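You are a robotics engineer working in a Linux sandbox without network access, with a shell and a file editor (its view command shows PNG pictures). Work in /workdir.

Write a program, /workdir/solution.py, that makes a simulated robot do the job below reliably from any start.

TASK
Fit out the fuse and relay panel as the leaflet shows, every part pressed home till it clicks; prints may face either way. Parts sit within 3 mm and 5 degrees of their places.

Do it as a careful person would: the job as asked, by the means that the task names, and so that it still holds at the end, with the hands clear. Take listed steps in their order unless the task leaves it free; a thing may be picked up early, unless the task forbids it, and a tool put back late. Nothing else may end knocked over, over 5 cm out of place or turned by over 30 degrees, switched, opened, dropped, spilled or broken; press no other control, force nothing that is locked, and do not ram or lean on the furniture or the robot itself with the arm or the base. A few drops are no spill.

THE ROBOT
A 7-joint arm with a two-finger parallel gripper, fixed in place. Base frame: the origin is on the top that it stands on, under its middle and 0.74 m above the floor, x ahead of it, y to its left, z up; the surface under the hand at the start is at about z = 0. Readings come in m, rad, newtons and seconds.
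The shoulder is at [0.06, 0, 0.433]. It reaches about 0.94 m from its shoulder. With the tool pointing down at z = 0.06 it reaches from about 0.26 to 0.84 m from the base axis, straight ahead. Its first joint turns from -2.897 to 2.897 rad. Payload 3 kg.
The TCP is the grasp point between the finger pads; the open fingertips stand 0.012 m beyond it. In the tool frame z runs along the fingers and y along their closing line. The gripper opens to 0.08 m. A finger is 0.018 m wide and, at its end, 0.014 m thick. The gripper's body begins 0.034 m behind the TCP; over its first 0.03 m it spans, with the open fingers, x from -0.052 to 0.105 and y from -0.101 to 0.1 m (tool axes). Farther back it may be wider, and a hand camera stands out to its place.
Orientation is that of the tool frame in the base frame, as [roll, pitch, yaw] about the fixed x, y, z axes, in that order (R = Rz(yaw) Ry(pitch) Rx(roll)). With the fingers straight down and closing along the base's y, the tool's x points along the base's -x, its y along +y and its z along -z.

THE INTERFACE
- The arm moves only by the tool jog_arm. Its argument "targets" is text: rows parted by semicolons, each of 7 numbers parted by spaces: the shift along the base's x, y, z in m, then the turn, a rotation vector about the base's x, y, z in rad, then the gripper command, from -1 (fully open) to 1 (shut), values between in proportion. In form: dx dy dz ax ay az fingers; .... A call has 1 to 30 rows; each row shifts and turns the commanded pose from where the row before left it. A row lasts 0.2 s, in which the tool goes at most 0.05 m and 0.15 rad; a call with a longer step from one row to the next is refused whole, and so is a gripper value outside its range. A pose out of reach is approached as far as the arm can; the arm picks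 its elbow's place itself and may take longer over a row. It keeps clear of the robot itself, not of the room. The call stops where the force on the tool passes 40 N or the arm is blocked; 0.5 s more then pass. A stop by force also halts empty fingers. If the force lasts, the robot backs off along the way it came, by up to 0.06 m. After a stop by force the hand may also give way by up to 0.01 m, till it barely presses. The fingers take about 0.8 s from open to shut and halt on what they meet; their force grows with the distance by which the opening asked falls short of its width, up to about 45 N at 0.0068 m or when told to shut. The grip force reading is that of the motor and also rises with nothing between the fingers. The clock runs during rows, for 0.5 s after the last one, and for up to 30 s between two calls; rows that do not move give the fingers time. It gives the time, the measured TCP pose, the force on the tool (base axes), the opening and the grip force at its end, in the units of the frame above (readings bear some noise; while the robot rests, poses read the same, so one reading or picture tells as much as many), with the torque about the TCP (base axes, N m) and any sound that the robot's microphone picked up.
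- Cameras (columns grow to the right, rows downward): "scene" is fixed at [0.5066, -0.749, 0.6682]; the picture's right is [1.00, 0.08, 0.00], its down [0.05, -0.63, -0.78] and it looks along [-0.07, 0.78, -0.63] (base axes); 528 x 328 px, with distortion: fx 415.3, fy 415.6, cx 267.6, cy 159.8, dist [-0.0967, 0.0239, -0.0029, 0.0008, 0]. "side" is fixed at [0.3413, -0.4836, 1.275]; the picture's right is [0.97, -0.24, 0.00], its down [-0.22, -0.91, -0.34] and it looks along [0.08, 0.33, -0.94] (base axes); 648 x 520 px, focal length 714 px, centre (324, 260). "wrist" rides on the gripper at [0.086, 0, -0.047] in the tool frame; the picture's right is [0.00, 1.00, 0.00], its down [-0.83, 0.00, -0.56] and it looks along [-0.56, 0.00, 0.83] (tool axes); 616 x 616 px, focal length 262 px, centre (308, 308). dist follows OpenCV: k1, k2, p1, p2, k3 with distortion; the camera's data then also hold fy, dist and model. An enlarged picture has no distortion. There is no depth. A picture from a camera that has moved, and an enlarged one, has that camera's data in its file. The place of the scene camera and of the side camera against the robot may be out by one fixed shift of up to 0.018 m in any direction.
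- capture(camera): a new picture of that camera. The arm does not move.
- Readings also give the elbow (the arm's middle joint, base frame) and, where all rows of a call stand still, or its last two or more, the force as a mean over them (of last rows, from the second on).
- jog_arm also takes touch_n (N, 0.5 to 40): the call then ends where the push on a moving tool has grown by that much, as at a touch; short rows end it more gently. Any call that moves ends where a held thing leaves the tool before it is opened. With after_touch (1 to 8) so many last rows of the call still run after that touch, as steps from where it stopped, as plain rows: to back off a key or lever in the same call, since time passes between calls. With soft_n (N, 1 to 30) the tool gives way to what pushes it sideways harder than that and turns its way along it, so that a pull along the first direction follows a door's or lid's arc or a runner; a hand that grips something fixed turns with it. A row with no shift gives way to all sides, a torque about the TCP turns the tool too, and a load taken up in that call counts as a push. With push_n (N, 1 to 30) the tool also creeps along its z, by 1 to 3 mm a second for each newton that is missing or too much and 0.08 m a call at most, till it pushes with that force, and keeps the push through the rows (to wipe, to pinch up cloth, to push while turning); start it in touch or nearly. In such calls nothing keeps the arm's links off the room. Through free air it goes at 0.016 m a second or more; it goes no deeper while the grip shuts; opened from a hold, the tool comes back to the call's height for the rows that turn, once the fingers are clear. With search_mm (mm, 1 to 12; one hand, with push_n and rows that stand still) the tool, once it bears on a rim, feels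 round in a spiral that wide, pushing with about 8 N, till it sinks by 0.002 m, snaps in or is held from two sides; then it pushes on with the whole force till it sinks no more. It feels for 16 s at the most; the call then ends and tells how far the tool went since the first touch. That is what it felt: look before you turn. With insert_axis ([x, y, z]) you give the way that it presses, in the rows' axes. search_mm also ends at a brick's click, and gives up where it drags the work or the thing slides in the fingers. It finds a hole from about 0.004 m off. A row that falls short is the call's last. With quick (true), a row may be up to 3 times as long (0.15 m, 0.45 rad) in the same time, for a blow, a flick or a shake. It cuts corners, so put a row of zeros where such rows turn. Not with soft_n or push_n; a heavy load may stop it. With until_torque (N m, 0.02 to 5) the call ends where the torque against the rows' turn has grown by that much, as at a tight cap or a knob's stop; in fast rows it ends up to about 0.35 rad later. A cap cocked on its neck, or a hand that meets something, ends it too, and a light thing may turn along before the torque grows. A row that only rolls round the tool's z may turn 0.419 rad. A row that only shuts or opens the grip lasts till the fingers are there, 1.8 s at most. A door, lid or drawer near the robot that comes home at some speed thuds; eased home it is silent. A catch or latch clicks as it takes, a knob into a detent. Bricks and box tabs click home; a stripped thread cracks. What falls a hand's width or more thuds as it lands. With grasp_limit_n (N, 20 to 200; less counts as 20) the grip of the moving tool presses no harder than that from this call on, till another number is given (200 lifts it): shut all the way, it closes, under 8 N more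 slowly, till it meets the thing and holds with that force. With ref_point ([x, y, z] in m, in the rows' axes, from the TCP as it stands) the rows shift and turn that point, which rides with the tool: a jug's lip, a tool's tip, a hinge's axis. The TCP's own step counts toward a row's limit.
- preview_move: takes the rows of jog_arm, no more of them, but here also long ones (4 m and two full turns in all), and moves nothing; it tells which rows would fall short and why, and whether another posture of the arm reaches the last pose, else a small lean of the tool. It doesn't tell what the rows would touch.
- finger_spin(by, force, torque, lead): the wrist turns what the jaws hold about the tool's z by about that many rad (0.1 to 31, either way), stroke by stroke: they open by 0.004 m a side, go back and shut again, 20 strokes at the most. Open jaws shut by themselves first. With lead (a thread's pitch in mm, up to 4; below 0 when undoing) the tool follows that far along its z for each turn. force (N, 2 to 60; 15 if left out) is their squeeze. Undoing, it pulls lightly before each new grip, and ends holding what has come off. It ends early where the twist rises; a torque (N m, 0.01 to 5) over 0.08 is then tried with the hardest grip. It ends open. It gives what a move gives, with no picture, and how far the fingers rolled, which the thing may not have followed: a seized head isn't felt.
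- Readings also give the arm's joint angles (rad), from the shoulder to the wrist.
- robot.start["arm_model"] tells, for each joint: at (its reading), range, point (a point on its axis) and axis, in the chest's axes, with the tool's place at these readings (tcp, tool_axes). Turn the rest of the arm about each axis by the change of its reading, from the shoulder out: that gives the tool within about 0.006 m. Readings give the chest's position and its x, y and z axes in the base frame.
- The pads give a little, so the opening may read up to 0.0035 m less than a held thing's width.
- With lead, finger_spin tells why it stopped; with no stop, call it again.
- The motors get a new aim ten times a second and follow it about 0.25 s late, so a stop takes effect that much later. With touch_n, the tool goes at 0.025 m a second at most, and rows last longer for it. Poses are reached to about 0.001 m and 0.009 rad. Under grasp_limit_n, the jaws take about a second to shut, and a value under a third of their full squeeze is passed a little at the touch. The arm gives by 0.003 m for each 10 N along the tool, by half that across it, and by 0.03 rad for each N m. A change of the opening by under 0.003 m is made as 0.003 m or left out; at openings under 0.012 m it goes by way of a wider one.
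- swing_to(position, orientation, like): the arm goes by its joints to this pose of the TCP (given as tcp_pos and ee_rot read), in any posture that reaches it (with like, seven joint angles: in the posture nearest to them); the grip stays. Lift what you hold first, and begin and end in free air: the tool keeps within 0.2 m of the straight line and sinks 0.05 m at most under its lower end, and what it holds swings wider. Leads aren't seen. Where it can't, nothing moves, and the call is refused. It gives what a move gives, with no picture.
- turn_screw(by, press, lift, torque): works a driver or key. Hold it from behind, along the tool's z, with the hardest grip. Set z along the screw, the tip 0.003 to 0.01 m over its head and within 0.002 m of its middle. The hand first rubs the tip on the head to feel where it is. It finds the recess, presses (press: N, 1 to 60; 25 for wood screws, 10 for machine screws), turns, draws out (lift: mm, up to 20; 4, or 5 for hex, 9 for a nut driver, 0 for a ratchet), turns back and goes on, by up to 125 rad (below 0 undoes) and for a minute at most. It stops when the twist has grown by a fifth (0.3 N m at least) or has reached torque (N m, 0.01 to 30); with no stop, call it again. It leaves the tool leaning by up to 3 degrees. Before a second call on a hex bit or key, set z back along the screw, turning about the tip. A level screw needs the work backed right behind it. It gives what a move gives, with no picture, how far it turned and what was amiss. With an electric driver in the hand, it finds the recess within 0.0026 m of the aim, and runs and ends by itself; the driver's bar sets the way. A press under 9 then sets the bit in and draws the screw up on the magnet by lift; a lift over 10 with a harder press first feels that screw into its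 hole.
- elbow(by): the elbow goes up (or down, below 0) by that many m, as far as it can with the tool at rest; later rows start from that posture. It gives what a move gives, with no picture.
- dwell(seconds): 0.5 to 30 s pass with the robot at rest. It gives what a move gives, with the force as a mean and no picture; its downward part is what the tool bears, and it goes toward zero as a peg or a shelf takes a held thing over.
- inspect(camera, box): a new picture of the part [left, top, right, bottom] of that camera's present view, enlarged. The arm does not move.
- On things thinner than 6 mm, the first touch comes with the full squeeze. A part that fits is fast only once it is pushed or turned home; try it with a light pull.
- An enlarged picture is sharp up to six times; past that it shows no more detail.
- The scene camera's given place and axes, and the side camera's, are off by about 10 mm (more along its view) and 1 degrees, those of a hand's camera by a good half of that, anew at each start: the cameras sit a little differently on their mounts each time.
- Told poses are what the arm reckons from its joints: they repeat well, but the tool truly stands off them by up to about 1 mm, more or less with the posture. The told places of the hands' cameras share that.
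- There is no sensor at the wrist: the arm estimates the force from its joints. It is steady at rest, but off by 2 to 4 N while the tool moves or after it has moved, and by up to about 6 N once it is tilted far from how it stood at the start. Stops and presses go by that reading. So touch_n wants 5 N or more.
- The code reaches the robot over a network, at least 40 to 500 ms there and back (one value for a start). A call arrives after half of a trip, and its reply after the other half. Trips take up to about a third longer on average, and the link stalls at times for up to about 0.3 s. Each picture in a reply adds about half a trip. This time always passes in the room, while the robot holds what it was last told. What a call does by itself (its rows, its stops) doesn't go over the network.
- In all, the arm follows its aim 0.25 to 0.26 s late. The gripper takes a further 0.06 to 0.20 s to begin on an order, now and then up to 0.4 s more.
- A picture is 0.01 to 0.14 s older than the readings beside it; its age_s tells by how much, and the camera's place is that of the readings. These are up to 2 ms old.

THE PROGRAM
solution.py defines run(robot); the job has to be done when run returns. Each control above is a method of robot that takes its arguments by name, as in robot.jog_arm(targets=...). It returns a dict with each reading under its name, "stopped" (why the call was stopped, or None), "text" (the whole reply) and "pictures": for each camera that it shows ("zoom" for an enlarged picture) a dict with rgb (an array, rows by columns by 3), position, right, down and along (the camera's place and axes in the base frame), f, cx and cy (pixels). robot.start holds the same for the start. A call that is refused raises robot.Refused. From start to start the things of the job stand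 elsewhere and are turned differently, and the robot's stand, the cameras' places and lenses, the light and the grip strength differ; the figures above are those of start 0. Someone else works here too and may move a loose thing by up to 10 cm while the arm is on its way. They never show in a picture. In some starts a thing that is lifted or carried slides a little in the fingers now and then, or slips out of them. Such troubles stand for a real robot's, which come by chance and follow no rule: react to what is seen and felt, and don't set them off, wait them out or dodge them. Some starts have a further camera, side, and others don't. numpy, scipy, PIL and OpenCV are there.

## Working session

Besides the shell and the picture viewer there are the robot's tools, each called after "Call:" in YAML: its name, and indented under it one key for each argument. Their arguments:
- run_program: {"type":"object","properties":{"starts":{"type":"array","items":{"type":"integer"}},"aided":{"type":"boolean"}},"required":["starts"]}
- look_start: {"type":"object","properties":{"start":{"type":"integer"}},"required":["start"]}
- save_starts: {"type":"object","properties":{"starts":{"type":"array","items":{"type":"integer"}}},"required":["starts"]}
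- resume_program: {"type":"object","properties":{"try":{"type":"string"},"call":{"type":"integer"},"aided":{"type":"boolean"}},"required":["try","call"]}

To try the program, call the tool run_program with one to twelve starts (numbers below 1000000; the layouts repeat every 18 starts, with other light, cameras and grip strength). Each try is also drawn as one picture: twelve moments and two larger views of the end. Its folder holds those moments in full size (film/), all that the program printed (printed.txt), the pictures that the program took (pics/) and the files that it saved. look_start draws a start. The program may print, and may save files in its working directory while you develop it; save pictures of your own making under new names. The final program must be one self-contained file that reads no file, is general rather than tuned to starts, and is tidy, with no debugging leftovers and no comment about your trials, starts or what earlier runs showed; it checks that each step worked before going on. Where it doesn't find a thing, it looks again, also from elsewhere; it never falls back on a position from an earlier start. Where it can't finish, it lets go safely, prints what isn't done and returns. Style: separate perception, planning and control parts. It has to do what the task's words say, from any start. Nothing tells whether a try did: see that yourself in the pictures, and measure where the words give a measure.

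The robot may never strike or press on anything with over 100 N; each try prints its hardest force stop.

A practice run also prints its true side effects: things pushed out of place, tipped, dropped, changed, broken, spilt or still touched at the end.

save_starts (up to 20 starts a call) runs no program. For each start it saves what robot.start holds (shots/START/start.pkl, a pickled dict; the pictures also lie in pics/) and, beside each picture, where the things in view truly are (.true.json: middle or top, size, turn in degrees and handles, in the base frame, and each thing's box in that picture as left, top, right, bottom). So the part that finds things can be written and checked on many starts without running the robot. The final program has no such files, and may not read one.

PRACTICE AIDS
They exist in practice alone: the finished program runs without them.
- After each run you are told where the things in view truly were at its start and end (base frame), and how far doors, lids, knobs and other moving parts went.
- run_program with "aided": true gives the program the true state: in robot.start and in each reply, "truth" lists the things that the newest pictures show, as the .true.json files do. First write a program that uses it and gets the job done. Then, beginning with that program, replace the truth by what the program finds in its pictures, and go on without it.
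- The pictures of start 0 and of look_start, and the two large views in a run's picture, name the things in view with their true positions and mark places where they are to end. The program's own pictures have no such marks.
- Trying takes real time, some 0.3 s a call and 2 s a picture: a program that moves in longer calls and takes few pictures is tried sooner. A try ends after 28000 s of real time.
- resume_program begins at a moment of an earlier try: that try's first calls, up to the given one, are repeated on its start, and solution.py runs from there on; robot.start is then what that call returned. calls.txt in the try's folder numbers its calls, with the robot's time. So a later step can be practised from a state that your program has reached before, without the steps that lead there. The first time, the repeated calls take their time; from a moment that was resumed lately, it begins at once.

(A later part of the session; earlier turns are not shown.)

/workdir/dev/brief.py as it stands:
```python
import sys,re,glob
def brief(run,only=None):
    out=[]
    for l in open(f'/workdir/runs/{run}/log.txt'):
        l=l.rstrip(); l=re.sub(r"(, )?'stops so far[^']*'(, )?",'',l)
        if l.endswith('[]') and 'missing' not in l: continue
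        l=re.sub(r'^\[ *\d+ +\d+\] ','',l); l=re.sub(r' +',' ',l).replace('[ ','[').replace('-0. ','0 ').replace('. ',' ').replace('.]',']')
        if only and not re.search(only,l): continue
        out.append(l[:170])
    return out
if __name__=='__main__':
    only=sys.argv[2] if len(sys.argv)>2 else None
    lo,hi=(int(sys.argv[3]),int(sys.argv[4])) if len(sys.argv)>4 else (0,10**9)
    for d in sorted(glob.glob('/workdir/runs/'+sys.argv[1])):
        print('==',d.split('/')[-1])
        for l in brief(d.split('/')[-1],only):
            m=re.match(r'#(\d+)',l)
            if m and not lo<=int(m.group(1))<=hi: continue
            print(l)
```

Call:
run_program:
  starts: [1000,1001,1002,1003,1004,1005,1006,1007,1008,1009]
  aided: false

```text
start 1000: the program ran to its end; ended at 1361 s after 758 calls; force stops 0; side effects: none; picture: runs/038_start1000/film.png
truly, at the start (base frame, m): five amp fuse middle [0.536, 0.254, 0.002], turned -152.0 degrees; ten amp fuse middle [0.393, 0.333, 0.01], turned -79.0 degrees; twenty amp fuse middle [0.246, 0.301, 0.01], turned -157.0 degrees; fifteen amp fuse middle [0.304, 0.372, 0.002], turned -147.0 degrees; seven and a half amp fuse middle [0.294, 0.316, 0.01], turned -37.0 degrees; thirty amp fuse middle [0.47, 0.4, 0.006], turned 88.0 degrees; starter relay middle [0.684, 0.285, 0.01], turned 38.0 degrees; lamp relay middle [0.82, 0.181, 0.018], turned -142.0 degrees; flasher unit middle [0.882, 0.161, 0.021], turned -36.0 degrees; ignition unit middle [0.464, 0.209, 0.011], turned 75.0 degrees; diode block middle [0.74, 0.384, 0.007], turned -111.0 degrees; test port bung middle [0.564, 0.444, 0.009], turned 75.0 degrees; fuse cover middle [0.59, 0.164, 0.01], turned -127.0 degrees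; freeze spray can middle [0.05, 0.66, 0.103], turned 8.0 degrees; fuse parts board middle [0.318, 0.272, 0.009], turned 0.0 degrees
truly, at the end (base frame, m): five amp fuse middle [0.477, 0.306, 0.04], turned 180.0 degrees; ten amp fuse middle [0.496, 0.307, 0.04], turned 180.0 degrees; twenty amp fuse middle [0.515, 0.307, 0.04], turned 180.0 degrees; fifteen amp fuse middle [0.534, 0.307, 0.04], turned 0.0 degrees; seven and a half amp fuse middle [0.553, 0.307, 0.04], turned 0.0 degrees; thirty amp fuse middle [0.572, 0.307, 0.04], turned 0.0 degrees; starter relay middle [0.479, 0.358, 0.044], turned 180.0 degrees; lamp relay middle [0.517, 0.358, 0.044], turned 0.0 degrees; flasher unit middle [0.556, 0.358, 0.047], turned 0.0 degrees; ignition unit middle [0.609, 0.358, 0.051], turned 180.0 degrees; diode block middle [0.602, 0.31, 0.043], turned 179.0 degrees; test port bung middle [0.629, 0.31, 0.036], turned -19.0 degrees; fuse cover middle [0.525, 0.307, 0.044], turned 180.0 degrees; relay parts board middle [0.795, 0.21, 0.01], turned 5.0 degrees; leaflet middle [0.55, 0.603, 0.133], turned 6.0 degrees; fuse parts board middle [0.318, 0.272, 0.009], turned 0.0 degrees
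Every part is pressed home.

start 1001: the program ran to its end; ended at 1506 s after 892 calls; force stops 0; side effects: none; picture: runs/038_start1001/film.png
truly, at the start (base frame, m): five amp fuse middle [0.593, 0.395, 0.002], turned -62.0 degrees; ten amp fuse middle [0.286, 0.174, 0.002], turned -103.0 degrees; twenty amp fuse middle [0.408, 0.386, 0.002], turned -16.0 degrees; fifteen amp fuse middle [0.158, 0.323, 0.01], turned -63.0 degrees; seven and a half amp fuse middle [0.583, 0.13, 0.002], turned 127.0 degrees; thirty amp fuse middle [0.547, 0.4, 0.002], turned -88.0 degrees; starter relay middle [0.607, 0.361, 0.012], turned 28.0 degrees; lamp relay middle [0.522, 0.136, 0.01], turned -37.0 degrees; flasher unit middle [0.818, 0.274, 0.013], turned 119.0 degrees; ignition unit middle [0.666, 0.119, 0.011], turned -124.0 degrees; diode block middle [0.668, 0.005, 0.007], turned -29.0 degrees; test port bung middle [0.683, 0.348, 0.009], turned 14.0 degrees; fuse cover middle [0.224, 0.403, 0.015], turned 153.0 degrees; fuse parts board middle [0.232, 0.309, 0.009], turned -8.0 degrees; freeze spray can middle [0.0, 0.61, 0.103], turned 8.0 degrees; leaflet middle [0.527, 0.552, 0.133], turned 5.0 degrees
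truly, at the end (base frame, m): five amp fuse middle [0.427, 0.258, 0.039], turned 0.0 degrees; ten amp fuse middle [0.446, 0.257, 0.04], turned 180.0 degrees; twenty amp fuse middle [0.465, 0.257, 0.04], turned 180.0 degrees; fifteen amp fuse middle [0.484, 0.257, 0.04], turned 180.0 degrees; seven and a half amp fuse middle [0.503, 0.256, 0.04], turned 0.0 degrees; thirty amp fuse middle [0.522, 0.257, 0.04], turned 0.0 degrees; starter relay middle [0.428, 0.308, 0.044], turned 180.0 degrees; lamp relay middle [0.467, 0.308, 0.044], turned 180.0 degrees; flasher unit middle [0.506, 0.308, 0.047], turned 0.0 degrees; ignition unit middle [0.559, 0.308, 0.051], turned 180.0 degrees; diode block middle [0.552, 0.26, 0.043], turned 180.0 degrees; test port bung middle [0.579, 0.26, 0.037], turned -17.0 degrees; fuse cover middle [0.475, 0.257, 0.044], turned -180.0 degrees; relay parts board middle [0.712, 0.238, 0.01], turned 0.0 degrees; leaflet middle [0.527, 0.552, 0.133], turned 5.0 degrees; fuse parts board middle [0.232, 0.309, 0.009], turned -8.0 degrees
Every part is pressed home.

start 1002: the program ran to its end; ended at 1529 s after 761 calls; force stops 5, the hardest at 40 N; side effects: none; picture: runs/038_start1002/film.png
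truly, at the start (base frame, m): five amp fuse middle [0.198, -0.29, 0.002], turned 30.0 degrees; ten amp fuse middle [0.47, -0.134, 0.002], turned 54.0 degrees; twenty amp fuse middle [0.416, -0.357, 0.002], turned 177.0 degrees; fifteen amp fuse middle [0.2, -0.202, 0.002], turned -78.0 degrees; seven and a half amp fuse middle [0.41, -0.097, 0.002], turned -78.0 degrees; thirty amp fuse middle [0.439, -0.268, 0.002], turned -117.0 degrees; starter relay middle [0.363, -0.685, 0.018], turned 81.0 degrees; lamp relay middle [0.27, -0.541, 0.01], turned 66.0 degrees; flasher unit middle [0.17, -0.386, 0.013], turned -59.0 degrees; ignition unit middle [0.225, -0.417, 0.011], turned 77.0 degrees; diode block middle [0.44, -0.654, 0.007], turned 27.0 degrees; test port bung middle [0.165, -0.706, 0.009], turned 41.0 degrees; fuse cover middle [0.31, -0.04, 0.015], turned -134.0 degrees; fuse parts board middle [0.3, -0.16, 0.009], turned -90.0 degrees; leaflet middle [0.601, -0.412, 0.133], turned -95.0 degrees; relay parts board middle [0.309, -0.657, 0.01], turned -105.0 degrees
truly, at the end (base frame, m): five amp fuse middle [0.307, -0.327, 0.04], turned 90.0 degrees; ten amp fuse middle [0.308, -0.346, 0.04], turned 90.0 degrees; twenty amp fuse middle [0.308, -0.365, 0.04], turned -90.0 degrees; fifteen amp fuse middle [0.307, -0.384, 0.04], turned -90.0 degrees; seven and a half amp fuse middle [0.308, -0.403, 0.04], turned -90.0 degrees; thirty amp fuse middle [0.308, -0.422, 0.039], turned -90.0 degrees; starter relay middle [0.358, -0.328, 0.044], turned -90.0 degrees; lamp relay middle [0.358, -0.366, 0.044], turned -90.0 degrees; flasher unit middle [0.358, -0.406, 0.047], turned -90.0 degrees; ignition unit middle [0.358, -0.459, 0.051], turned 90.0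 degrees; diode block middle [0.31, -0.452, 0.043], turned 89.0 degrees; test port bung middle [0.31, -0.479, 0.037], turned -154.0 degrees; fuse cover middle [0.307, -0.374, 0.044], turned 91.0 degrees; relay parts board middle [0.309, -0.657, 0.01], turned -105.0 degrees; leaflet middle [0.601, -0.412, 0.133], turned -95.0 degrees; fuse parts board middle [0.3, -0.16, 0.009], turned -90.0 degrees
Every part is pressed home.

start 1003: the program ran to its end; ended at 1808 s after 905 calls; force stops 1, the hardest at 40 N; side effects: none; picture: runs/038_start1003/film.png
truly, at the start (base frame, m): five amp fuse middle [0.279, 0.217, 0.002], turned 81.0 degrees; ten amp fuse middle [0.313, 0.164, 0.002], turned -161.0 degrees; twenty amp fuse middle [0.393, 0.149, 0.002], turned -112.0 degrees; fifteen amp fuse middle [0.334, 0.215, 0.002], turned -32.0 degrees; seven and a half amp fuse middle [0.112, 0.523, 0.002], turned 96.0 degrees; thirty amp fuse middle [0.425, 0.225, 0.002], turned -40.0 degrees; starter relay middle [0.758, 0.376, 0.014], turned -159.0 degrees; lamp relay middle [0.731, 0.181, 0.01], turned -139.0 degrees; flasher unit middle [0.639, 0.159, 0.013], turned 14.0 degrees; ignition unit middle [0.576, 0.445, 0.015], turned 51.0 degrees; diode block middle [0.527, 0.323, 0.007], turned 42.0 degrees; test port bung middle [0.456, 0.156, 0.009], turned 9.0 degrees; fuse cover middle [0.341, 0.456, 0.01], turned 29.0 degrees
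truly, at the end (base frame, m): five amp fuse middle [0.327, 0.308, 0.039], turned 180.0 degrees; ten amp fuse middle [0.346, 0.307, 0.04], turned 180.0 degrees; twenty amp fuse middle [0.365, 0.307, 0.04], turned 180.0 degrees; fifteen amp fuse middle [0.384, 0.307, 0.04], turned 0.0 degrees; seven and a half amp fuse middle [0.403, 0.307, 0.04], turned 0.0 degrees; thirty amp fuse middle [0.422, 0.307, 0.04], turned 0.0 degrees; starter relay middle [0.328, 0.358, 0.044], turned 0.0 degrees; lamp relay middle [0.366, 0.358, 0.044], turned 180.0 degrees; flasher unit middle [0.406, 0.358, 0.047], turned 0.0 degrees; ignition unit middle [0.459, 0.358, 0.051], turned 180.0 degrees; diode block middle [0.452, 0.31, 0.043], turned 180.0 degrees; test port bung middle [0.479, 0.31, 0.036], turned -10.0 degrees; fuse cover middle [0.375, 0.307, 0.044], turned 179.0 degrees; relay parts board middle [0.661, 0.364, 0.01], turned 12.0 degrees; leaflet middle [0.399, 0.614, 0.133], turned 1.0 degrees; fuse parts board middle [0.16, 0.3, 0.009], turned 0.0 degrees
Every part is pressed home.

start 1004: the program ran to its end; ended at 1416 s after 789 calls; force stops 1, the hardest at 40 N; side effects: none; picture: runs/038_start1004/film.png
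truly, at the start (base frame, m): five amp fuse middle [0.285, -0.185, 0.01], turned 16.0 degrees; ten amp fuse middle [0.22, -0.072, 0.01], turned -123.0 degrees; twenty amp fuse middle [0.397, -0.53, 0.002], turned 13.0 degrees; fifteen amp fuse middle [0.189, -0.398, 0.002], turned -89.0 degrees; seven and a half amp fuse middle [0.163, -0.432, 0.002], turned -176.0 degrees; thirty amp fuse middle [0.256, -0.263, 0.002], turned -83.0 degrees; starter relay middle [0.309, -0.632, 0.018], turned 167.0 degrees; lamp relay middle [0.327, -0.275, 0.014], turned -53.0 degrees; flasher unit middle [0.388, -0.591, 0.013], turned 149.0 degrees; ignition unit middle [0.131, -0.707, 0.011], turned -150.0 degrees; diode block middle [0.442, -0.645, 0.007], turned 112.0 degrees; test port bung middle [0.241, -0.699, 0.017], turned 4.0 degrees; fuse cover middle [0.13, -0.311, 0.01], turned 169.0 degrees; fuse parts board middle [0.214, -0.138, 0.009], turned -66.0 degrees
truly, at the end (base frame, m): five amp fuse middle [0.257, -0.327, 0.04], turned 90.0 degrees; ten amp fuse middle [0.257, -0.346, 0.04], turned 90.0 degrees; twenty amp fuse middle [0.258, -0.365, 0.04], turned 90.0 degrees; fifteen amp fuse middle [0.258, -0.384, 0.039], turned -90.0 degrees; seven and a half amp fuse middle [0.258, -0.403, 0.039], turned -90.0 degrees; thirty amp fuse middle [0.258, -0.422, 0.039], turned -90.0 degrees; starter relay middle [0.308, -0.329, 0.044], turned 90.0 degrees; lamp relay middle [0.308, -0.367, 0.044], turned 90.0 degrees; flasher unit middle [0.308, -0.406, 0.047], turned -90.0 degrees; ignition unit middle [0.308, -0.459, 0.051], turned 90.0 degrees; diode block middle [0.26, -0.452, 0.043], turned 92.0 degrees; test port bung middle [0.26, -0.479, 0.036], turned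 -110.0 degrees; fuse cover middle [0.257, -0.374, 0.044], turned 90.0 degrees; relay parts board middle [0.25, -0.64, 0.01], turned -90.0 degrees; leaflet middle [0.553, -0.375, 0.133], turned -86.0 degrees; fuse parts board middle [0.213, -0.137, 0.009], turned -66.0 degrees
Every part is pressed home.

start 1005: the program ran to its end; ended at 2040 s after 992 calls; force stops 0; side effects: none; picture: runs/038_start1005/film.png
truly, at the start (base frame, m): five amp fuse middle [0.632, 0.588, 0.01], turned -161.0 degrees; ten amp fuse middle [0.789, 0.365, 0.002], turned -70.0 degrees; twenty amp fuse middle [0.322, 0.332, 0.002], turned -103.0 degrees; fifteen amp fuse middle [0.7, 0.394, 0.002], turned 169.0 degrees; seven and a half amp fuse middle [0.373, 0.407, 0.002], turned 2.0 degrees; thirty amp fuse middle [0.634, 0.455, 0.002], turned -170.0 degrees; starter relay middle [0.439, 0.166, 0.015], turned -16.0 degrees; lamp relay middle [0.407, 0.128, 0.01], turned 18.0 degrees; flasher unit middle [0.306, 0.124, 0.018], turned -47.0 degrees; ignition unit middle [0.225, 0.28, 0.016], turned -45.0 degrees; diode block middle [0.375, 0.32, 0.007], turned -159.0 degrees; test port bung middle [0.591, 0.271, 0.008], turned 49.0 degrees; fuse cover middle [0.58, 0.516, 0.018], turned -156.0 degrees; leaflet middle [0.624, 0.032, 0.133], turned -133.0 degrees; terminal wax tin middle [0.339, -0.297, 0.04], turned -149.0 degrees; relay parts board middle [0.24, 0.176, 0.01], turned -137.0 degrees
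truly, at the end (base frame, m): five amp fuse middle [0.516, 0.365, 0.04], turned 45.0 degrees; ten amp fuse middle [0.503, 0.351, 0.04], turned 45.0 degrees; twenty amp fuse middle [0.49, 0.338, 0.04], turned 45.0 degrees; fifteen amp fuse middle [0.476, 0.324, 0.04], turned 45.0 degrees; seven and a half amp fuse middle [0.462, 0.311, 0.04], turned -135.0 degrees; thirty amp fuse middle [0.449, 0.298, 0.04], turned -135.0 degrees; starter relay middle [0.552, 0.328, 0.044], turned -134.0 degrees; lamp relay middle [0.525, 0.301, 0.044], turned 45.0 degrees; flasher unit middle [0.496, 0.273, 0.047], turned 45.0 degrees; ignition unit middle [0.459, 0.235, 0.051], turned -135.0 degrees; diode block middle [0.43, 0.274, 0.043], turned -135.0 degrees; test port bung middle [0.411, 0.255, 0.036], turned -153.0 degrees; fuse cover middle [0.483, 0.331, 0.044], turned -135.0 degrees; relay parts board middle [0.24, 0.176, 0.01], turned -137.0 degrees; leaflet middle [0.624, 0.032, 0.133], turned -133.0 degrees; fuse parts board middle [0.561, 0.557, 0.009], turned -156.0 degrees
Every part is pressed home.

start 1006: the program ran to its end; ended at 1407 s after 776 calls; force stops 1, the hardest at 40 N; side effects: none; picture: runs/038_start1006/film.png
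truly, at the start (base frame, m): five amp fuse middle [0.437, 0.051, 0.002], turned -26.0 degrees; ten amp fuse middle [0.309, 0.111, 0.002], turned -158.0 degrees; twenty amp fuse middle [0.574, 0.033, 0.002], turned -20.0 degrees; fifteen amp fuse middle [0.286, 0.21, 0.01], turned -2.0 degrees; seven and a half amp fuse middle [0.203, 0.155, 0.002], turned 110.0 degrees; thirty amp fuse middle [0.264, 0.295, 0.01], turned -132.0 degrees; starter relay middle [0.781, 0.273, 0.01], turned -107.0 degrees; lamp relay middle [0.872, 0.199, 0.01], turned 87.0 degrees; flasher unit middle [0.864, 0.247, 0.013], turned 6.0 degrees; ignition unit middle [0.647, 0.278, 0.011], turned 139.0 degrees; diode block middle [0.645, -0.007, 0.007], turned -86.0 degrees; test port bung middle [0.493, 0.019, 0.009], turned 14.0 degrees; fuse cover middle [0.218, 0.391, 0.015], turned 69.0 degrees; leaflet middle [0.634, 0.445, 0.133], turned 0.0 degrees; fuse parts board middle [0.252, 0.266, 0.009], turned -6.0 degrees; relay parts board middle [0.74, 0.15, 0.01], turned 0.0 degrees
truly, at the end (base frame, m): five amp fuse middle [0.427, 0.157, 0.04], turned 180.0 degrees; ten amp fuse middle [0.446, 0.158, 0.039], turned 180.0 degrees; twenty amp fuse middle [0.465, 0.157, 0.04], turned 180.0 degrees; fifteen amp fuse middle [0.484, 0.157, 0.04], turned 0.0 degrees; seven and a half amp fuse middle [0.503, 0.158, 0.04], turned 0.0 degrees; thirty amp fuse middle [0.522, 0.158, 0.039], turned 0.0 degrees; starter relay middle [0.428, 0.208, 0.044], turned 180.0 degrees; lamp relay middle [0.467, 0.208, 0.044], turned 180.0 degrees; flasher unit middle [0.506, 0.208, 0.047], turned 0.0 degrees; ignition unit middle [0.559, 0.208, 0.051], turned 180.0 degrees; diode block middle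 [0.552, 0.16, 0.043], turned 179.0 degrees; test port bung middle [0.579, 0.16, 0.037], turned -41.0 degrees; fuse cover middle [0.475, 0.157, 0.044], turned -180.0 degrees; relay parts board middle [0.74, 0.15, 0.01], turned 0.0 degrees; leaflet middle [0.634, 0.445, 0.133], turned 0.0 degrees; fuse parts board middle [0.252, 0.266, 0.009], turned -6.0 degrees
Every part is pressed home.

start 1007: the program ran to its end; ended at 1793 s after 839 calls; force stops 1, the hardest at 40 N; side effects: none; picture: runs/038_start1007/film.png
truly, at the start (base frame, m): five amp fuse middle [0.083, 0.374, 0.002], turned -76.0 degrees; ten amp fuse middle [0.296, 0.171, 0.002], turned -166.0 degrees; twenty amp fuse middle [0.407, 0.401, 0.002], turned 114.0 degrees; fifteen amp fuse middle [0.249, 0.193, 0.002], turned -149.0 degrees; seven and a half amp fuse middle [0.298, 0.198, 0.002], turned 81.0 degrees; thirty amp fuse middle [-0.019, 0.257, 0.002], turned -8.0 degrees; starter relay middle [0.441, 0.203, 0.012], turned -32.0 degrees; lamp relay middle [0.728, 0.264, 0.01], turned -38.0 degrees; flasher unit middle [0.374, 0.175, 0.013], turned -59.0 degrees; ignition unit middle [0.57, 0.117, 0.011], turned -36.0 degrees; diode block middle [0.365, 0.012, 0.007], turned -83.0 degrees; test port bung middle [0.658, 0.142, 0.009], turned -31.0 degrees; fuse cover middle [0.206, 0.375, 0.014], turned 74.0 degrees; leaflet middle [0.368, 0.56, 0.133], turned -1.0 degrees; freeze spray can middle [-0.15, 0.61, 0.103], turned 8.0 degrees; fuse parts board middle [0.11, 0.25, 0.009], turned 0.0 degrees
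truly, at the end (base frame, m): five amp fuse middle [0.277, 0.257, 0.04], turned 180.0 degrees; ten amp fuse middle [0.296, 0.257, 0.04], turned -180.0 degrees; twenty amp fuse middle [0.315, 0.258, 0.039], turned -180.0 degrees; fifteen amp fuse middle [0.334, 0.257, 0.04], turned -180.0 degrees; seven and a half amp fuse middle [0.353, 0.257, 0.04], turned 180.0 degrees; thirty amp fuse middle [0.372, 0.257, 0.04], turned 0.0 degrees; starter relay middle [0.279, 0.308, 0.044], turned 0.0 degrees; lamp relay middle [0.316, 0.308, 0.044], turned 0.0 degrees; flasher unit middle [0.356, 0.308, 0.047], turned -1.0 degrees; ignition unit middle [0.409, 0.308, 0.051], turned 180.0 degrees; diode block middle [0.402, 0.26, 0.043], turned -179.0 degrees; test port bung middle [0.429, 0.26, 0.036], turned 11.0 degrees; fuse cover middle [0.325, 0.257, 0.044], turned 0.0 degrees; relay parts board middle [0.59, 0.25, 0.01], turned 0.0 degrees; leaflet middle [0.368, 0.56, 0.133], turned -1.0 degrees; fuse parts board middle [0.11, 0.25, 0.009], turned 0.0 degrees
Every part is pressed home.

start 1008: the program ran to its end; ended at 1308 s after 718 calls; force stops 2, the hardest at 40 N; side effects: none; picture: runs/038_start1008/film.png
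truly, at the start (base frame, m): five amp fuse middle [0.329, 0.08, 0.01], turned -148.0 degrees; ten amp fuse middle [0.342, -0.192, 0.002], turned -68.0 degrees; twenty amp fuse middle [0.421, -0.141, 0.002], turned -166.0 degrees; fifteen amp fuse middle [0.556, -0.157, 0.01], turned 66.0 degrees; seven and a half amp fuse middle [0.325, -0.041, 0.002], turned 162.0 degrees; thirty amp fuse middle [0.346, 0.025, 0.01], turned 56.0 degrees; starter relay middle [0.469, -0.155, 0.01], turned 57.0 degrees; lamp relay middle [0.694, -0.126, 0.01], turned -146.0 degrees; flasher unit middle [0.574, 0.013, 0.013], turned 63.0 degrees; ignition unit middle [0.719, -0.157, 0.015], turned 36.0 degrees; diode block middle [0.779, -0.089, 0.007], turned -49.0 degrees; test port bung middle [0.554, -0.268, 0.009], turned 1.0 degrees; fuse cover middle [0.406, 0.129, 0.018], turned 121.0 degrees; relay parts board middle [0.671, -0.238, 0.01], turned -42.0 degrees
truly, at the end (base frame, m): five amp fuse middle [0.448, -0.014, 0.04], turned 135.0 degrees; ten amp fuse middle [0.462, -0.027, 0.039], turned 135.0 degrees; twenty amp fuse middle [0.475, -0.042, 0.039], turned 135.0 degrees; fifteen amp fuse middle [0.489, -0.054, 0.04], turned -45.0 degrees; seven and a half amp fuse middle [0.503, -0.067, 0.039], turned -45.0 degrees; thirty amp fuse middle [0.516, -0.081, 0.039], turned -45.0 degrees; starter relay middle [0.485, 0.021, 0.044], turned -45.0 degrees; lamp relay middle [0.512, -0.006, 0.044], turned -45.0 degrees; flasher unit middle [0.54, -0.034, 0.047], turned -45.0 degrees; ignition unit middle [0.578, -0.071, 0.051], turned 135.0 degrees; diode block middle [0.539, -0.1, 0.043], turned 136.0 degrees; test port bung middle [0.558, -0.12, 0.036], turned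 -74.0 degrees; fuse cover middle [0.482, -0.048, 0.044], turned 135.0 degrees; relay parts board middle [0.671, -0.238, 0.01], turned -42.0 degrees; leaflet middle [0.654, 0.191, 0.133], turned -52.0 degrees; fuse parts board middle [0.354, 0.116, 0.009], turned -56.0 degrees
Every part is pressed home.

start 1009: the program ran to its end; ended at 1730 s after 974 calls; force stops 3, the hardest at 40 N; side effects: none; picture: runs/038_start1009/film.png
truly, at the start (base frame, m): five amp fuse middle [0.084, 0.333, 0.01], turned 122.0 degrees; ten amp fuse middle [0.174, 0.435, 0.002], turned 30.0 degrees; twenty amp fuse middle [0.129, 0.295, 0.01], turned -25.0 degrees; fifteen amp fuse middle [0.091, 0.453, 0.002], turned 32.0 degrees; seven and a half amp fuse middle [0.242, 0.116, 0.002], turned -99.0 degrees; thirty amp fuse middle [0.407, 0.179, 0.002], turned 153.0 degrees; starter relay middle [0.59, 0.304, 0.012], turned 34.0 degrees; lamp relay middle [0.278, 0.399, 0.01], turned 128.0 degrees; flasher unit middle [0.606, 0.405, 0.013], turned 173.0 degrees; ignition unit middle [0.526, 0.416, 0.011], turned 162.0 degrees; diode block middle [0.53, 0.344, 0.007], turned -17.0 degrees; test port bung middle [0.657, 0.328, 0.009], turned 48.0 degrees; fuse cover middle [0.391, 0.448, 0.01], turned -133.0 degrees; fuse parts board middle [0.16, 0.3, 0.009], turned 0.0 degrees; freeze spray can middle [-0.1, 0.66, 0.103], turned 8.0 degrees; leaflet middle [0.403, 0.617, 0.133], turned 0.0 degrees
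truly, at the end (base frame, m): five amp fuse middle [0.327, 0.308, 0.039], turned 180.0 degrees; ten amp fuse middle [0.346, 0.307, 0.04], turned 180.0 degrees; twenty amp fuse middle [0.365, 0.307, 0.04], turned 180.0 degrees; fifteen amp fuse middle [0.384, 0.307, 0.04], turned 0.0 degrees; seven and a half amp fuse middle [0.403, 0.307, 0.04], turned 0.0 degrees; thirty amp fuse middle [0.422, 0.308, 0.039], turned 0.0 degrees; starter relay middle [0.329, 0.358, 0.044], turned 180.0 degrees; lamp relay middle [0.367, 0.358, 0.044], turned -180.0 degrees; flasher unit middle [0.406, 0.358, 0.047], turned 0.0 degrees; ignition unit middle [0.459, 0.358, 0.051], turned -180.0 degrees; diode block middle [0.452, 0.31, 0.043], turned 179.0 degrees; test port bung middle [0.479, 0.31, 0.037], turned -152.0 degrees; fuse cover middle [0.375, 0.307, 0.044], turned -180.0 degrees; relay parts board middle [0.602, 0.21, 0.01], turned 21.0 degrees; leaflet middle [0.403, 0.617, 0.133], turned 0.0 degrees; fuse parts board middle [0.16, 0.304, 0.009], turned 0.0 degrees
Every part is pressed home.
```

```bash
cd /workdir; python3 dev/brief.py '038*' 'TROUBLE|CRASH|DOUBT|stock|thud|stopped|REFUSED|heard' | cut -c1-190 | head -120
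```

```text
== 038_start1000
#58 stock 2 missing [] off []
#404 jog_arm ['the tool went since the first touch: [0.0003, 0.0005, -0.0021]', 'stopped in row 1: it sank and bears again, or is held from two sides; the commanded pose 
#482 jog_arm ['the tool went since the first touch: [0.0004, 0.0005, -0.0028]', 'stopped in row 1: it sank and bears again, or is held from two sides; the commanded pose 
#594 stock 2 missing [] off []
#638 jog_arm ['the tool went since the first touch: [-0.0006, 0.0, -0.0085]', 'stopped in row 1: it sank and bears again, or is held from two sides; the commanded pose is
#694 jog_arm ['the tool went since the first touch: [-0.0009, 0.002, -0.0047]', 'stopped in row 1: it sank and bears again, or is held from two sides; the commanded pose 
== 038_start1001
#62 stock 2 missing [] off []
#212 start TROUBLE the 5 A fuse slid in the fingers
#215 swing_to ['heard: thud', 'stopped: the held thing left the tool; the commanded pose is now the measured one']
#215 travel TROUBLE a swing was stopped
#265 stock 2 missing [] off []
#338 REFUSED swing_to [0.64 0.4 -0.34 2.6 -2.45 -0.21 1.54] it found no way there; nothing moved
#364 start TROUBLE the 15 A fuse slid in the fingers
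#367 swing_to ['heard: thud', 'stopped: the held thing left the tool; the commanded pose is now the measured one']
#367 travel TROUBLE a swing was stopped
#415 stock 2 missing [] off []
#515 jog_arm ['the tool went since the first touch: [0.0007, -0.0013, -0.0023]', 'stopped in row 1: it sank and bears again, or is held from two sides; the commanded pose
#652 jog_arm ['the tool went since the first touch: [0.0003, -0.0007, -0.005]', 'stopped in row 1: it sank and bears again, or is held from two sides; the commanded pose 
#795 jog_arm ['the tool went since the first touch: [-0.0007, -0.0004, -0.0085]', 'stopped in row 1: it sank and bears again, or is held from two sides; the commanded pos
== 038_start1002
#62 stock 2 missing [] off []
#81 jog_arm ['stopped in row 1: the force on the tool passed its limit at 40 N (the readings are from after the stop); the c']
#242 REFUSED swing_to [-1.32 0.49 -0.09 2.36 -0.77 0.22 -1.9 ] it found no way there; nothing moved
#243 REFUSED swing_to [-1.52 0.57 0 2.18 0 0.39 -2.52] it found no way there; nothing moved
#270 jog_arm ['the tool went since the first touch: [-0.0003, -0.0001, -0.0053]', 'stopped in row 1: it sank and bears again, or is held from two sides; the commanded pos
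#294 jog_arm ['stopped in row 1: the force on the tool passed its limit at 40 N (the readings are from after the stop); the c']
#296 take TROUBLE the fingers did not close on the 7.5 A fuse
#473 jog_arm ['the tool went since the first touch: [0.0006, -0.0013, -0.005]', 'stopped in row 1: it sank and bears again, or is held from two sides; the commanded pose 
#482 jog_arm ['stopped in row 20: the force on the tool passed its limit at 40 N (the readings are from after the stop); the ']
#532 jog_arm ['the tool went since the first touch: [-0.0006, -0.0006, -0.0057]', 'stopped in row 1: it sank and bears again, or is held from two sides; the commanded pos
#688 jog_arm ['stopped in row 17: the force on the tool passed its limit at 40 N (the readings are from after the stop); the ']
#698 jog_arm ['the tool went since the first touch: [-0.0011, -0.0005, -0.0057]', 'stopped in row 1: it sank and bears again, or is held from two sides; the commanded pos
#743 jog_arm ['stopped in row 17: the force on the tool passed its limit at 40 N (the readings are from after the stop); the ']
== 038_start1003
#56 stock 2 missing [] off []
#68 sight TROUBLE the 20 A fuse is not where it was
#115 stock 2 missing [] off []
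#137 jog_arm ['stopped in row 1: the force on the tool passed its limit at 40 N (the readings are from after the stop); the c']
#165 jog_arm ['the tool went since the first touch: [-0.0027, -0.0007, -0.0047]', 'stopped in row 1: it sank and bears again, or is held from two sides; the commanded pos
#191 REFUSED swing_to [0.26 0.5 0 2.33 0 0.31 -0.86] it found no way there; nothing moved
#192 jog_arm ['heard: thud', 'stopped in row 22: the held thing left the tool; the commanded pose is now the measured one']
#192 travel TROUBLE the arm did not get through
#239 stock 2 missing [] off []
#479 start TROUBLE the 30 A fuse slid in the fingers
#511 jog_arm ['the tool went since the first touch: [0.001, -0.0001, -0.0035]', 'stopped in row 1: it sank and bears again, or is held from two sides; the commanded pose 
#633 jog_arm ['the tool went since the first touch: [0.0, 0.0007, -0.0052]', 'stopped in row 1: it sank and bears again, or is held from two sides; the commanded pose is 
#686 jog_arm ['the tool went since the first touch: [-0.0008, 0.0003, -0.0057]', 'stopped in row 1: it sank and bears again, or is held from two sides; the commanded pose
#736 jog_arm ['the tool went since the first touch: [0.0006, -0.0007, -0.0085]', 'stopped in row 1: it sank and bears again, or is held from two sides; the commanded pose
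#845 jog_arm ['the tool went since the first touch: [0.0009, -0.0009, -0.0062]', 'stopped in row 1: it sank and bears again, or is held from two sides; the commanded pose
== 038_start1004
#63 stock 2 missing [] off []
#186 take TROUBLE the fingers did not close on the 5 A fuse
#242 stock 2 missing [] off []
#259 REFUSED swing_to [-1.07 0.46 -0.16 2.44 -0.75 0.14 -0.54] it found no way there; nothing moved
#260 REFUSED swing_to [-1.37 0.5 0 2.32 0 0.32 -1.19] it found no way there; nothing moved
#420 jog_arm ['stopped in row 1: the force on the tool passed its limit at 40 N (the readings are from after the stop); the c']
#668 jog_arm ['the tool went since the first touch: [-0.0002, -0.0001, -0.0083]', 'stopped in row 1: it sank and bears again, or is held from two sides; the commanded pos
== 038_start1005
#60 stock 2 missing [] off []
#100 slide TROUBLE the fingers did not meet the 10 A fuse
#273 start TROUBLE the 15 A fuse slid in the fingers
#276 swing_to ['heard: thud', 'stopped: the held thing left the tool; the commanded pose is now the measured one']
#276 travel TROUBLE a swing was stopped
#323 stock 2 missing [] off []
#398 swing_to ['heard: thud', 'stopped: the held thing left the tool; the commanded pose is now the measured one']
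#398 travel TROUBLE a swing was stopped
#446 stock 2 missing [] off []
#493 start TROUBLE the 7.5 A fuse slid in the fingers
#556 jog_arm ['stopped in row 6: the held thing left the tool; the commanded pose is now the measured one']
#670 jog_arm ['the tool went since the first touch: [-0.0004, -0.0009, -0.0053]', 'stopped in row 1: it sank and bears again, or is held from two sides; the commanded pos
#754 jog_arm ['stopped in row 4: the held thing left the tool; the commanded pose is now the measured one']
#801 stock 2 missing [] off []
== 038_start1006
#61 stock 2 missing [] off []
#162 stock 2 missing [] off []
#207 jog_arm ['stopped in row 16: the force on the tool passed its limit at 40 N (the readings are from after the stop); the ']
#262 REFUSED swing_to [-0.11 0.56 0 2.21 0 0.38 -2.44] it found no way there; nothing moved
#483 jog_arm ['the tool went since the first touch: [-0.001, -0.0011, -0.0027]', 'stopped in row 1: it sank and bears again, or is held from two sides; the commanded pose
#717 jog_arm ['the tool went since the first touch: [-0.0003, -0.0012, -0.0055]', 'stopped in row 1: it sank and bears again, or is held from two sides; the commanded pos
== 038_start1007
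#57 stock 2 missing [] off []
#103 jog_arm ['the tool went since the first touch: [-0.0003, 0.0016, -0.0049]', 'stopped in row 1: it sank and bears again, or is held from two sides; the commanded pose
#127 REFUSED swing_to [0.29 0.41 -0.08 2.53 -0.05 0.2 -3.12] it found no way there; nothing moved
#233 REFUSED swing_to [0.2 0.41 0 2.52 0 0.21 -1.12] it found no way there; nothing moved
#234 jog_arm ['heard: thud', 'stopped in row 20: the held thing left the tool; the commanded pose is now the measured one']
#234 travel TROUBLE the arm did not get through
#280 stock 2 missing [] off []
#376 jog_arm ['stopped in row 16: the force on the tool passed its limit at 40 N (the readings are from after the stop); the ']
#446 sight TROUBLE the 30 A fuse is not where it was
#572 jog_arm ['the tool went since the first touch: [-0.0005, 0.0006, -0.0053]', 'stopped in row 1: it sank and bears again, or is held from two sides; the commanded pose
#626 jog_arm ['the tool went since the first touch: [-0.0019, 0.0007, -0.0061]', 'stopped in row 1: it sank and bears again, or is held from two sides; the commanded pose
#652 jog_arm ['stopped in row 7: the held thing left the tool; the commanded pose is now the measured one']
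#653 take TROUBLE the flasher unit slipped
#691 jog_arm ['the tool went since the first touch: [-0.0009, 0.0006, 0.0002]', 'stopped in row 1: it sank and bears again, or is held from two sides; the commanded pose 
#748 REFUSED swing_to [1.06 0.68 -0.72 2.27 0.95 0.53 1.82] it found no way there; nothing moved
#778 jog_arm ['the tool went since the first touch: [-0.0003, 0.0013, -0.0062]', 'stopped in row 1: it sank and bears again, or is held from two sides; the commanded pose
== 038_start1008
#60 stock 2 missing [] off []
#106 jog_arm ['the tool went since the first touch: [-0.0026, 0.001, -0.0043]', 'stopped in row 1: it sank and bears again, or is held from two sides; the commanded pose 
#165 reach_down TROUBLE the fingers met something beside the 5 A fuse
#183 REFUSED swing_to [-0.51 0.42 -0.13 2.3 0.18 0.22 -1.87] it found no way there; nothing moved
#266 jog_arm ['the tool went since the first touch: [0.0013, -0.0016, -0.004]', 'stopped in row 1: it sank and bears again, or is held from two sides; the commanded pose 
#290 REFUSED swing_to [-0.51 0.45 0 2.44 0 0.25 -0.98] it found no way there; nothing moved
#503 start TROUBLE the lamp relay slid in the fingers
#509 jog_arm ['stopped in row 13: the force on the tool passed its limit at 40 N (the readings are from after the stop); the ']
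#536 jog_arm ['the tool went since the first touch: [-0.0011, -0.0004, -0.0053]', 'stopped in row 1: it sank and bears again, or is held from two sides; the commanded pos
#587 jog_arm ['the tool went since the first touch: [0.0004, -0.0007, -0.0085]', 'stopped in row 1: it sank and bears again, or is held from two sides; the commanded pose
#641 jog_arm ['the tool went since the first touch: [-0.0006, -0.0004, -0.0085]', 'stopped in row 1: it sank and bears again, or is held from two sides; the commanded pos
#649 jog_arm ['stopped in row 20: the force on the tool passed its limit at 40 N (the readings are from after the stop); the ']
#676 jog_arm ['the tool went since the first touch: [-0.0004, 0.0, -0.005]', 'stopped in row 1: it sank and bears again, or is held from two sides; the commanded pose is 
== 038_start1009
#61 stock 2 missing [] off []
#76 jog_arm ['stopped in row 3: the force on the tool passed its limit at 40 N (the readings are from after the stop); the c']
#137 swing_to ['heard: thud', 'stopped: the held thing left the tool; the commanded pose is now the measured one']
#137 travel TROUBLE a swing was stopped
#185 stock 2 missing [] off []
#198 sight TROUBLE the 20 A fuse is not where it was
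#243 stock 2 missing [] off []
```

View /workdir/runs/038_start1002/film.png

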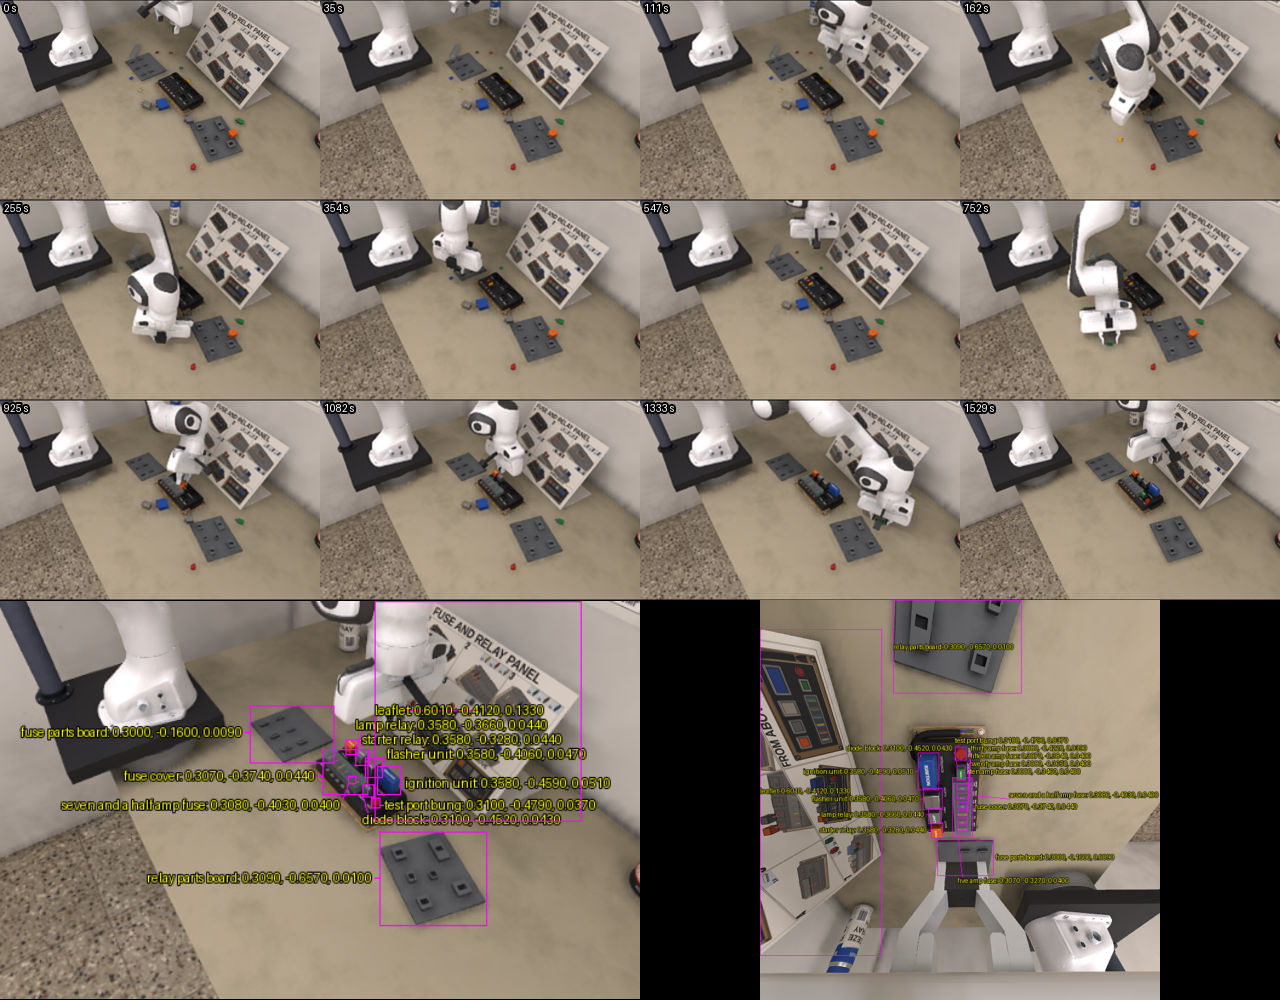

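```bash
cd /workdir; cat dev/calls.sh; for p in "1002 79 82" "1002 292 296" "1002 480 483" "1002 686 689" "1003 135 138" "1004 418 421" "1006 205 208" "1008 507 510" "1009 74 77"; do set -- $p; echo "== $1"; bash dev/calls.sh 038_start$1 $2 $3 260; done
```

```text
#!/bin/bash
awk -v a=$2 -v b=$3 '$1>=a && $1<=b' /workdir/runs/$1/calls2.txt | sed "s/stopped in row \([0-9]*\): the force on the tool changed by as much as was asked; the commanded pose now lies on the row.s line, as far along as the tool got/STOP \1/; s/-\?0\.000000/0/g; s/'targets': //; s/jog_arm //; s/'mean force: [^']*'//" | sed "s/'stops so far[^']*'//; s/stopped in row \([0-9]*\): the force on the tool passed[^']*/FORCE \1/" | cut -c1-${4:-230}
== 1002
79 143.4 {'0 0 -0.015000 0 0 0 1.000000 x5'} [0.1312, -0.5504, 0.0491] [3.14, 0.005, 2.3] F [1.2, 0.1, -0.2] w 0.0182 28.1 q [-1.433, 0.773, -0.005, 2.086, 0.026, 0.281, -0.621] 0 []
80 146.8 {'0 0 -0.004429 0 0 0 1.000000 x13', 'touch_n': 6} [0.1317, -0.5502, 0.0118] [3.142, 0.004, 2.3] F [-1.0, 0.3, 3.1] w 0.0182 28.2 q [-1.433, 0.874, -0.005, 2.028, 0.03, 0.236, -0.623] 0 []
81 148.1 {'0 0 0 0 0 0 0.347500 x1', 'grasp_limit_n': 200} [0.1317, -0.5503, 0.0118] [3.14, 0.004, 2.3] F [-0.5, 0.4, 1.0] w 0.0262 0.1 q [-1.433, 0.874, -0.005, 2.026, 0.03, 0.237, -0.623] 0 [, 'FORCE 1']
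82 150.4 {'0 0 0.005000 0 0 0 0.347500 x7'} [0.1318, -0.5503, 0.1238] [-3.138, -0.002, 2.3] F [-0.7, 0.4, -0.2] w 0.0262 0.1 q [-1.414, 0.578, -0.024, 2.166, 0.024, 0.398, -0.614] 0 []
== 1002
293 573.5 {'0.000034 -0.000018 -0.004444 0 0 0.000123 0.347500 x18', 'touch_n': 6} [0.41, -0.0943, 0.0121] [3.14, 0.002, 1.784] F [0.0, -0.3, 1.3] w 0.0259 0.1 q [-0.274, 0.737, 0.031, 2.615, 0.099, -0.211, 1.007] 0 ["STOP 18"]
294 574.6 {'0 0 0 0 0 0 1.000000 x1', 'grasp_limit_n': 200} [0.4088, -0.0946, 0.012] [-3.14, 0.0, 1.785] F [-1.6, 1.4, 5.1] w 0.0232 0.2 q [-0.274, 0.737, 0.03, 2.615, 0.101, -0.208, 1.007] 0 [, 'FORCE 1']
295 576.2 {'0 0 0 0 0 0 0.347500 x1', 'grasp_limit_n': 200} [0.4088, -0.0945, 0.012] [-3.14, 0.0, 1.785] F [0.2, 0.7, -0.3] w 0.0262 0.2 q [-0.274, 0.737, 0.03, 2.615, 0.099, -0.209, 1.005] 0 []
296 578.4 {'0 0 0.005000 0 0 0 0.347500 x7'} [0.4092, -0.0939, 0.1228] [-3.14, 0.0, 1.785] F [0.1, 0.5, -0.1] w 0.0262 0.1 q [-0.209, 0.305, -0.023, 2.789, 0.122, 0.051, 1.004] 0 []
== 1002
480 954.0 swing_to {} [0.3581, -0.3264, 0.1872] [3.14, 0.0, -1.569] F [1.1, 0.8, -1.5] w 0.0 19.8 q [-0.843, 0.202, 0.012, 2.587, -0.012, 0.354, -2.393] [-0.83, 0.2, -0.0, 2.59, 0.0, 0.35, -2.41] []
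481 955.8 {'0 0 -0.016300 0 0 0 1.000000 x5'} [0.3582, -0.3268, 0.1054] [3.141, 0.002, -1.571] F [0.5, 0.9, -0.1] w 0.0 19.4 q [-0.846, 0.461, 0.009, 2.527, -0.024, 0.155, -2.384] 0 []
482 960.7 {'0 0 -0.004375 0 0 0 1.000000 x20', 'touch_n': 36} [0.3583, -0.327, 0.0743] [3.141, 0.002, -1.571] F [1.6, -0.1, -0.8] w 0.0045 0.1 q [-0.845, 0.562, 0.007, 2.489, -0.035, 0.091, -2.375] 0 ['heard: snap', 'FORCE 20']
483 962.6 {'0 0 0 0 0 0 1.000000 x5', 'touch_n': 36} [0.3582, -0.327, 0.0738] [3.14, 0.002, -1.571] F [-1.1, 3.4, 10.7] w 0.0 0.1 q [-0.845, 0.564, 0.007, 2.489, -0.037, 0.091, -2.375] 0 []
== 1002
686 1375.5 {'0 0 -0.010833 0 0 0 0.375000 x6'} [0.1943, -0.4928, 0.061] [3.136, -0.768, -0.314] F [-0.3, 1.8, -2.2] w 0.0253 0.0 q [-1.695, 0.733, 0.267, 2.178, 1.691, 0.531, 0.314] 0 []
688 1380.2 {'0.000011 -0.000050 -0.004444 0 0 0.000414 0.375000 x18', 'touch_n': 6} [0.1947, -0.4937, 0.0149] [3.136, -0.768, -0.315] F [1.5, 2.2, -1.2] w 0.0253 0.1 q [-1.695, 0.871, 0.26, 2.086, 1.726, 0.524, 0.234] 0 ['FORCE 17']
689 1381.5 {'0 0 0 0 0 0 1.000000 x1', 'grasp_limit_n': 200} [0.1943, -0.4935, 0.0149] [3.136, -0.768, -0.315] F [1.3, 2.6, -1.3] w 0.0171 27.7 q [-1.695, 0.869, 0.26, 2.087, 1.728, 0.524, 0.234] 0 []
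== 1003
135 230.2 {'0 0 -0.015000 0 0 0 1.000000 x5'} [0.6007, 0.0898, 0.0491] [3.14, -0.003, -0.408] F [2.1, -0.5, 1.0] w 0.018 41.1 q [0.129, 0.764, 0.026, 2.108, -0.082, 0.267, -2.505] 0 []
136 233.7 {'0 0 -0.004429 0 0 0 1.000000 x13', 'touch_n': 6} [0.6009, 0.0902, 0.0123] [3.14, -0.003, -0.408] F [0.6, -0.2, 3.6] w 0.018 41.2 q [0.143, 0.866, 0.014, 2.051, -0.063, 0.223, -2.52] 0 []
137 235.0 {'0 0 0 0 0 0 0.347500 x1', 'grasp_limit_n': 200} [0.601, 0.0915, 0.0123] [3.14, -0.002, -0.408] F [1.4, -0.1, 0.7] w 0.026 0.1 q [0.143, 0.866, 0.016, 2.051, -0.063, 0.225, -2.519] 0 [, 'FORCE 1']
138 237.3 {'0 0 0.005000 0 0 0 0.347500 x7'} [0.599, 0.0888, 0.1231] [3.14, -0.003, -0.408] F [1.0, 0.1, -0.1] w 0.026 0.0 q [0.105, 0.565, 0.051, 2.196, -0.08, 0.379, -2.51] 0 []
== 1004
418 729.1 {'0 0 -0.015000 0 0 0 1.000000 x5'} [0.1211, -0.5015, 0.0492] [-3.138, 0.001, 2.49] F [-2.0, 0.0, -0.8] w 0.018 38.4 q [-1.443, 0.707, -0.003, 2.258, 0.007, 0.175, -0.803] 0 []
419 732.4 {'0 0 -0.004429 0 0 0 1.000000 x13', 'touch_n': 6} [0.1217, -0.5015, 0.0117] [-3.14, 0.001, 2.49] F [-1.6, 0.6, 1.4] w 0.018 39.3 q [-1.445, 0.817, -0.002, 2.199, 0.007, 0.126, -0.803] 0 []
420 733.5 {'0 0 0 0 0 0 0.347500 x1', 'grasp_limit_n': 200} [0.1215, -0.5015, 0.0119] [-3.14, 0.001, 2.49] F [-1.9, -0.8, -1.1] w 0.0259 0.0 q [-1.445, 0.815, -0.002, 2.199, 0.007, 0.126, -0.803] 0 [, 'FORCE 1']
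421 735.8 {'0 0 0.005000 0 0 0 0.347500 x7'} [0.1211, -0.501, 0.1238] [-3.14, 0.001, 2.49] F [-1.0, 0.6, -0.5] w 0.0259 0.1 q [-1.442, 0.494, -0.007, 2.342, 0.007, 0.304, -0.803] 0 []
== 1006
205 325.7 {'0 0 -0.010833 0 0 0 0.347500 x6'} [0.4339, 0.0527, 0.0599] [-3.141, -0.262, 2.681] F [0.2, -0.1, 1.1] w 0.0261 0.1 q [0.185, 0.55, -0.017, 2.517, 0.522, 0.33, 0.115] 0 []
207 329.8 {'-0.000019 -0.000028 -0.004444 0 0 -0.000268 0.347500 x18', 'touch_n': 6} [0.4336, 0.0526, 0.0146] [-3.141, -0.262, 2.681] F [0.4, 0.0, 1.0] w 0.0261 0.1 q [0.136, 0.702, 0.037, 2.443, 0.555, 0.246, 0.072] 0 ['FORCE 16']
208 331.0 {'0 0 0 0 0 0 1.000000 x1', 'grasp_limit_n': 200} [0.4336, 0.0526, 0.0145] [-3.141, -0.262, 2.681] F [0.4, 0.0, 1.0] w 0.018 37.3 q [0.136, 0.702, 0.035, 2.443, 0.555, 0.246, 0.072] 0 []
== 1008
507 909.7 swing_to {} [0.505, -0.34, 0.1255] [-3.141, -0.764, -0.19] F [0.1, 0.3, 0.9] w 0.0195 29.9 q [-0.134, 0.651, -0.517, 2.215, 2.297, 0.653, 0.684] [-0.11, 0.66, -0.53, 2.22, 2.31, 0.66, 0.69] []
508 911.4 {'-0.000211 0.000071 -0.014875 0 0 -0.000634 1.000000 x5'} [0.5037, -0.3391, 0.0517] [-3.141, -0.766, -0.197] F [0.5, -0.3, 1.5] w 0.0195 29.9 q [-0.175, 0.853, -0.469, 2.121, 2.433, 0.737, 0.607] 0 []
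509 914.5 {'0 0 -0.004429 0 0 0 1.000000 x13', 'touch_n': 6} [0.5029, -0.3387, 0.0149] [-3.141, -0.765, -0.196] F [-0.5, -0.1, 1.9] w 0.0195 30.1 q [-0.195, 0.951, -0.445, 2.061, 2.484, 0.768, 0.578] 0 ['FORCE 13']
510 916.1 {'0 0 0 0 0 0 0.325000 x1', 'grasp_limit_n': 200} [0.5029, -0.3387, 0.0149] [-3.141, -0.765, -0.196] F [-0.5, 0.0, 2.1] w 0.0264 0.0 q [-0.195, 0.951, -0.445, 2.061, 2.482, 0.768, 0.578] 0 []
== 1009
74 113.2 {'-0.000051 0.000002 -0.004556 0 0 0 1.000000 x16', 'touch_n': 6} [0.1278, 0.2915, 0.0271] [-3.139, -0.471, -1.054] F [3.1, 1.6, 2.6] w 0.0 23.0 q [1.504, 0.634, -0.106, 2.578, -0.665, 0.38, -0.01] 0 ["STOP 15"]
75 114.5 {'0 0 -0.002500 0 0 0 1.000000 x3'} [0.1282, 0.299, 0.0268] [3.141, -0.476, -1.053] F [2.1, -6.8, 10.2] w 0.0 22.9 q [1.489, 0.637, -0.089, 2.553, -0.646, 0.407, -0.028] 0 []
76 115.7 {'0 0.005000 0 0 0 0 1.000000 x4'} [0.1279, 0.3028, 0.0273] [3.138, -0.476, -1.044] F [0.9, 1.9, 4.9] w 0.0 0.0 q [1.485, 0.637, -0.08, 2.546, -0.642, 0.417, -0.038] 0 ['FORCE 3']
77 118.0 {'0 0 0.003750 0 0 0 1.000000 x8'} [0.1281, 0.3021, 0.1373] [3.138, -0.476, -1.044] F [0.9, 1.4, 1.6] w 0.0 0.1 q [1.396, 0.239, 0.031, 2.702, -0.499, 0.649, -0.202] 0 []
```

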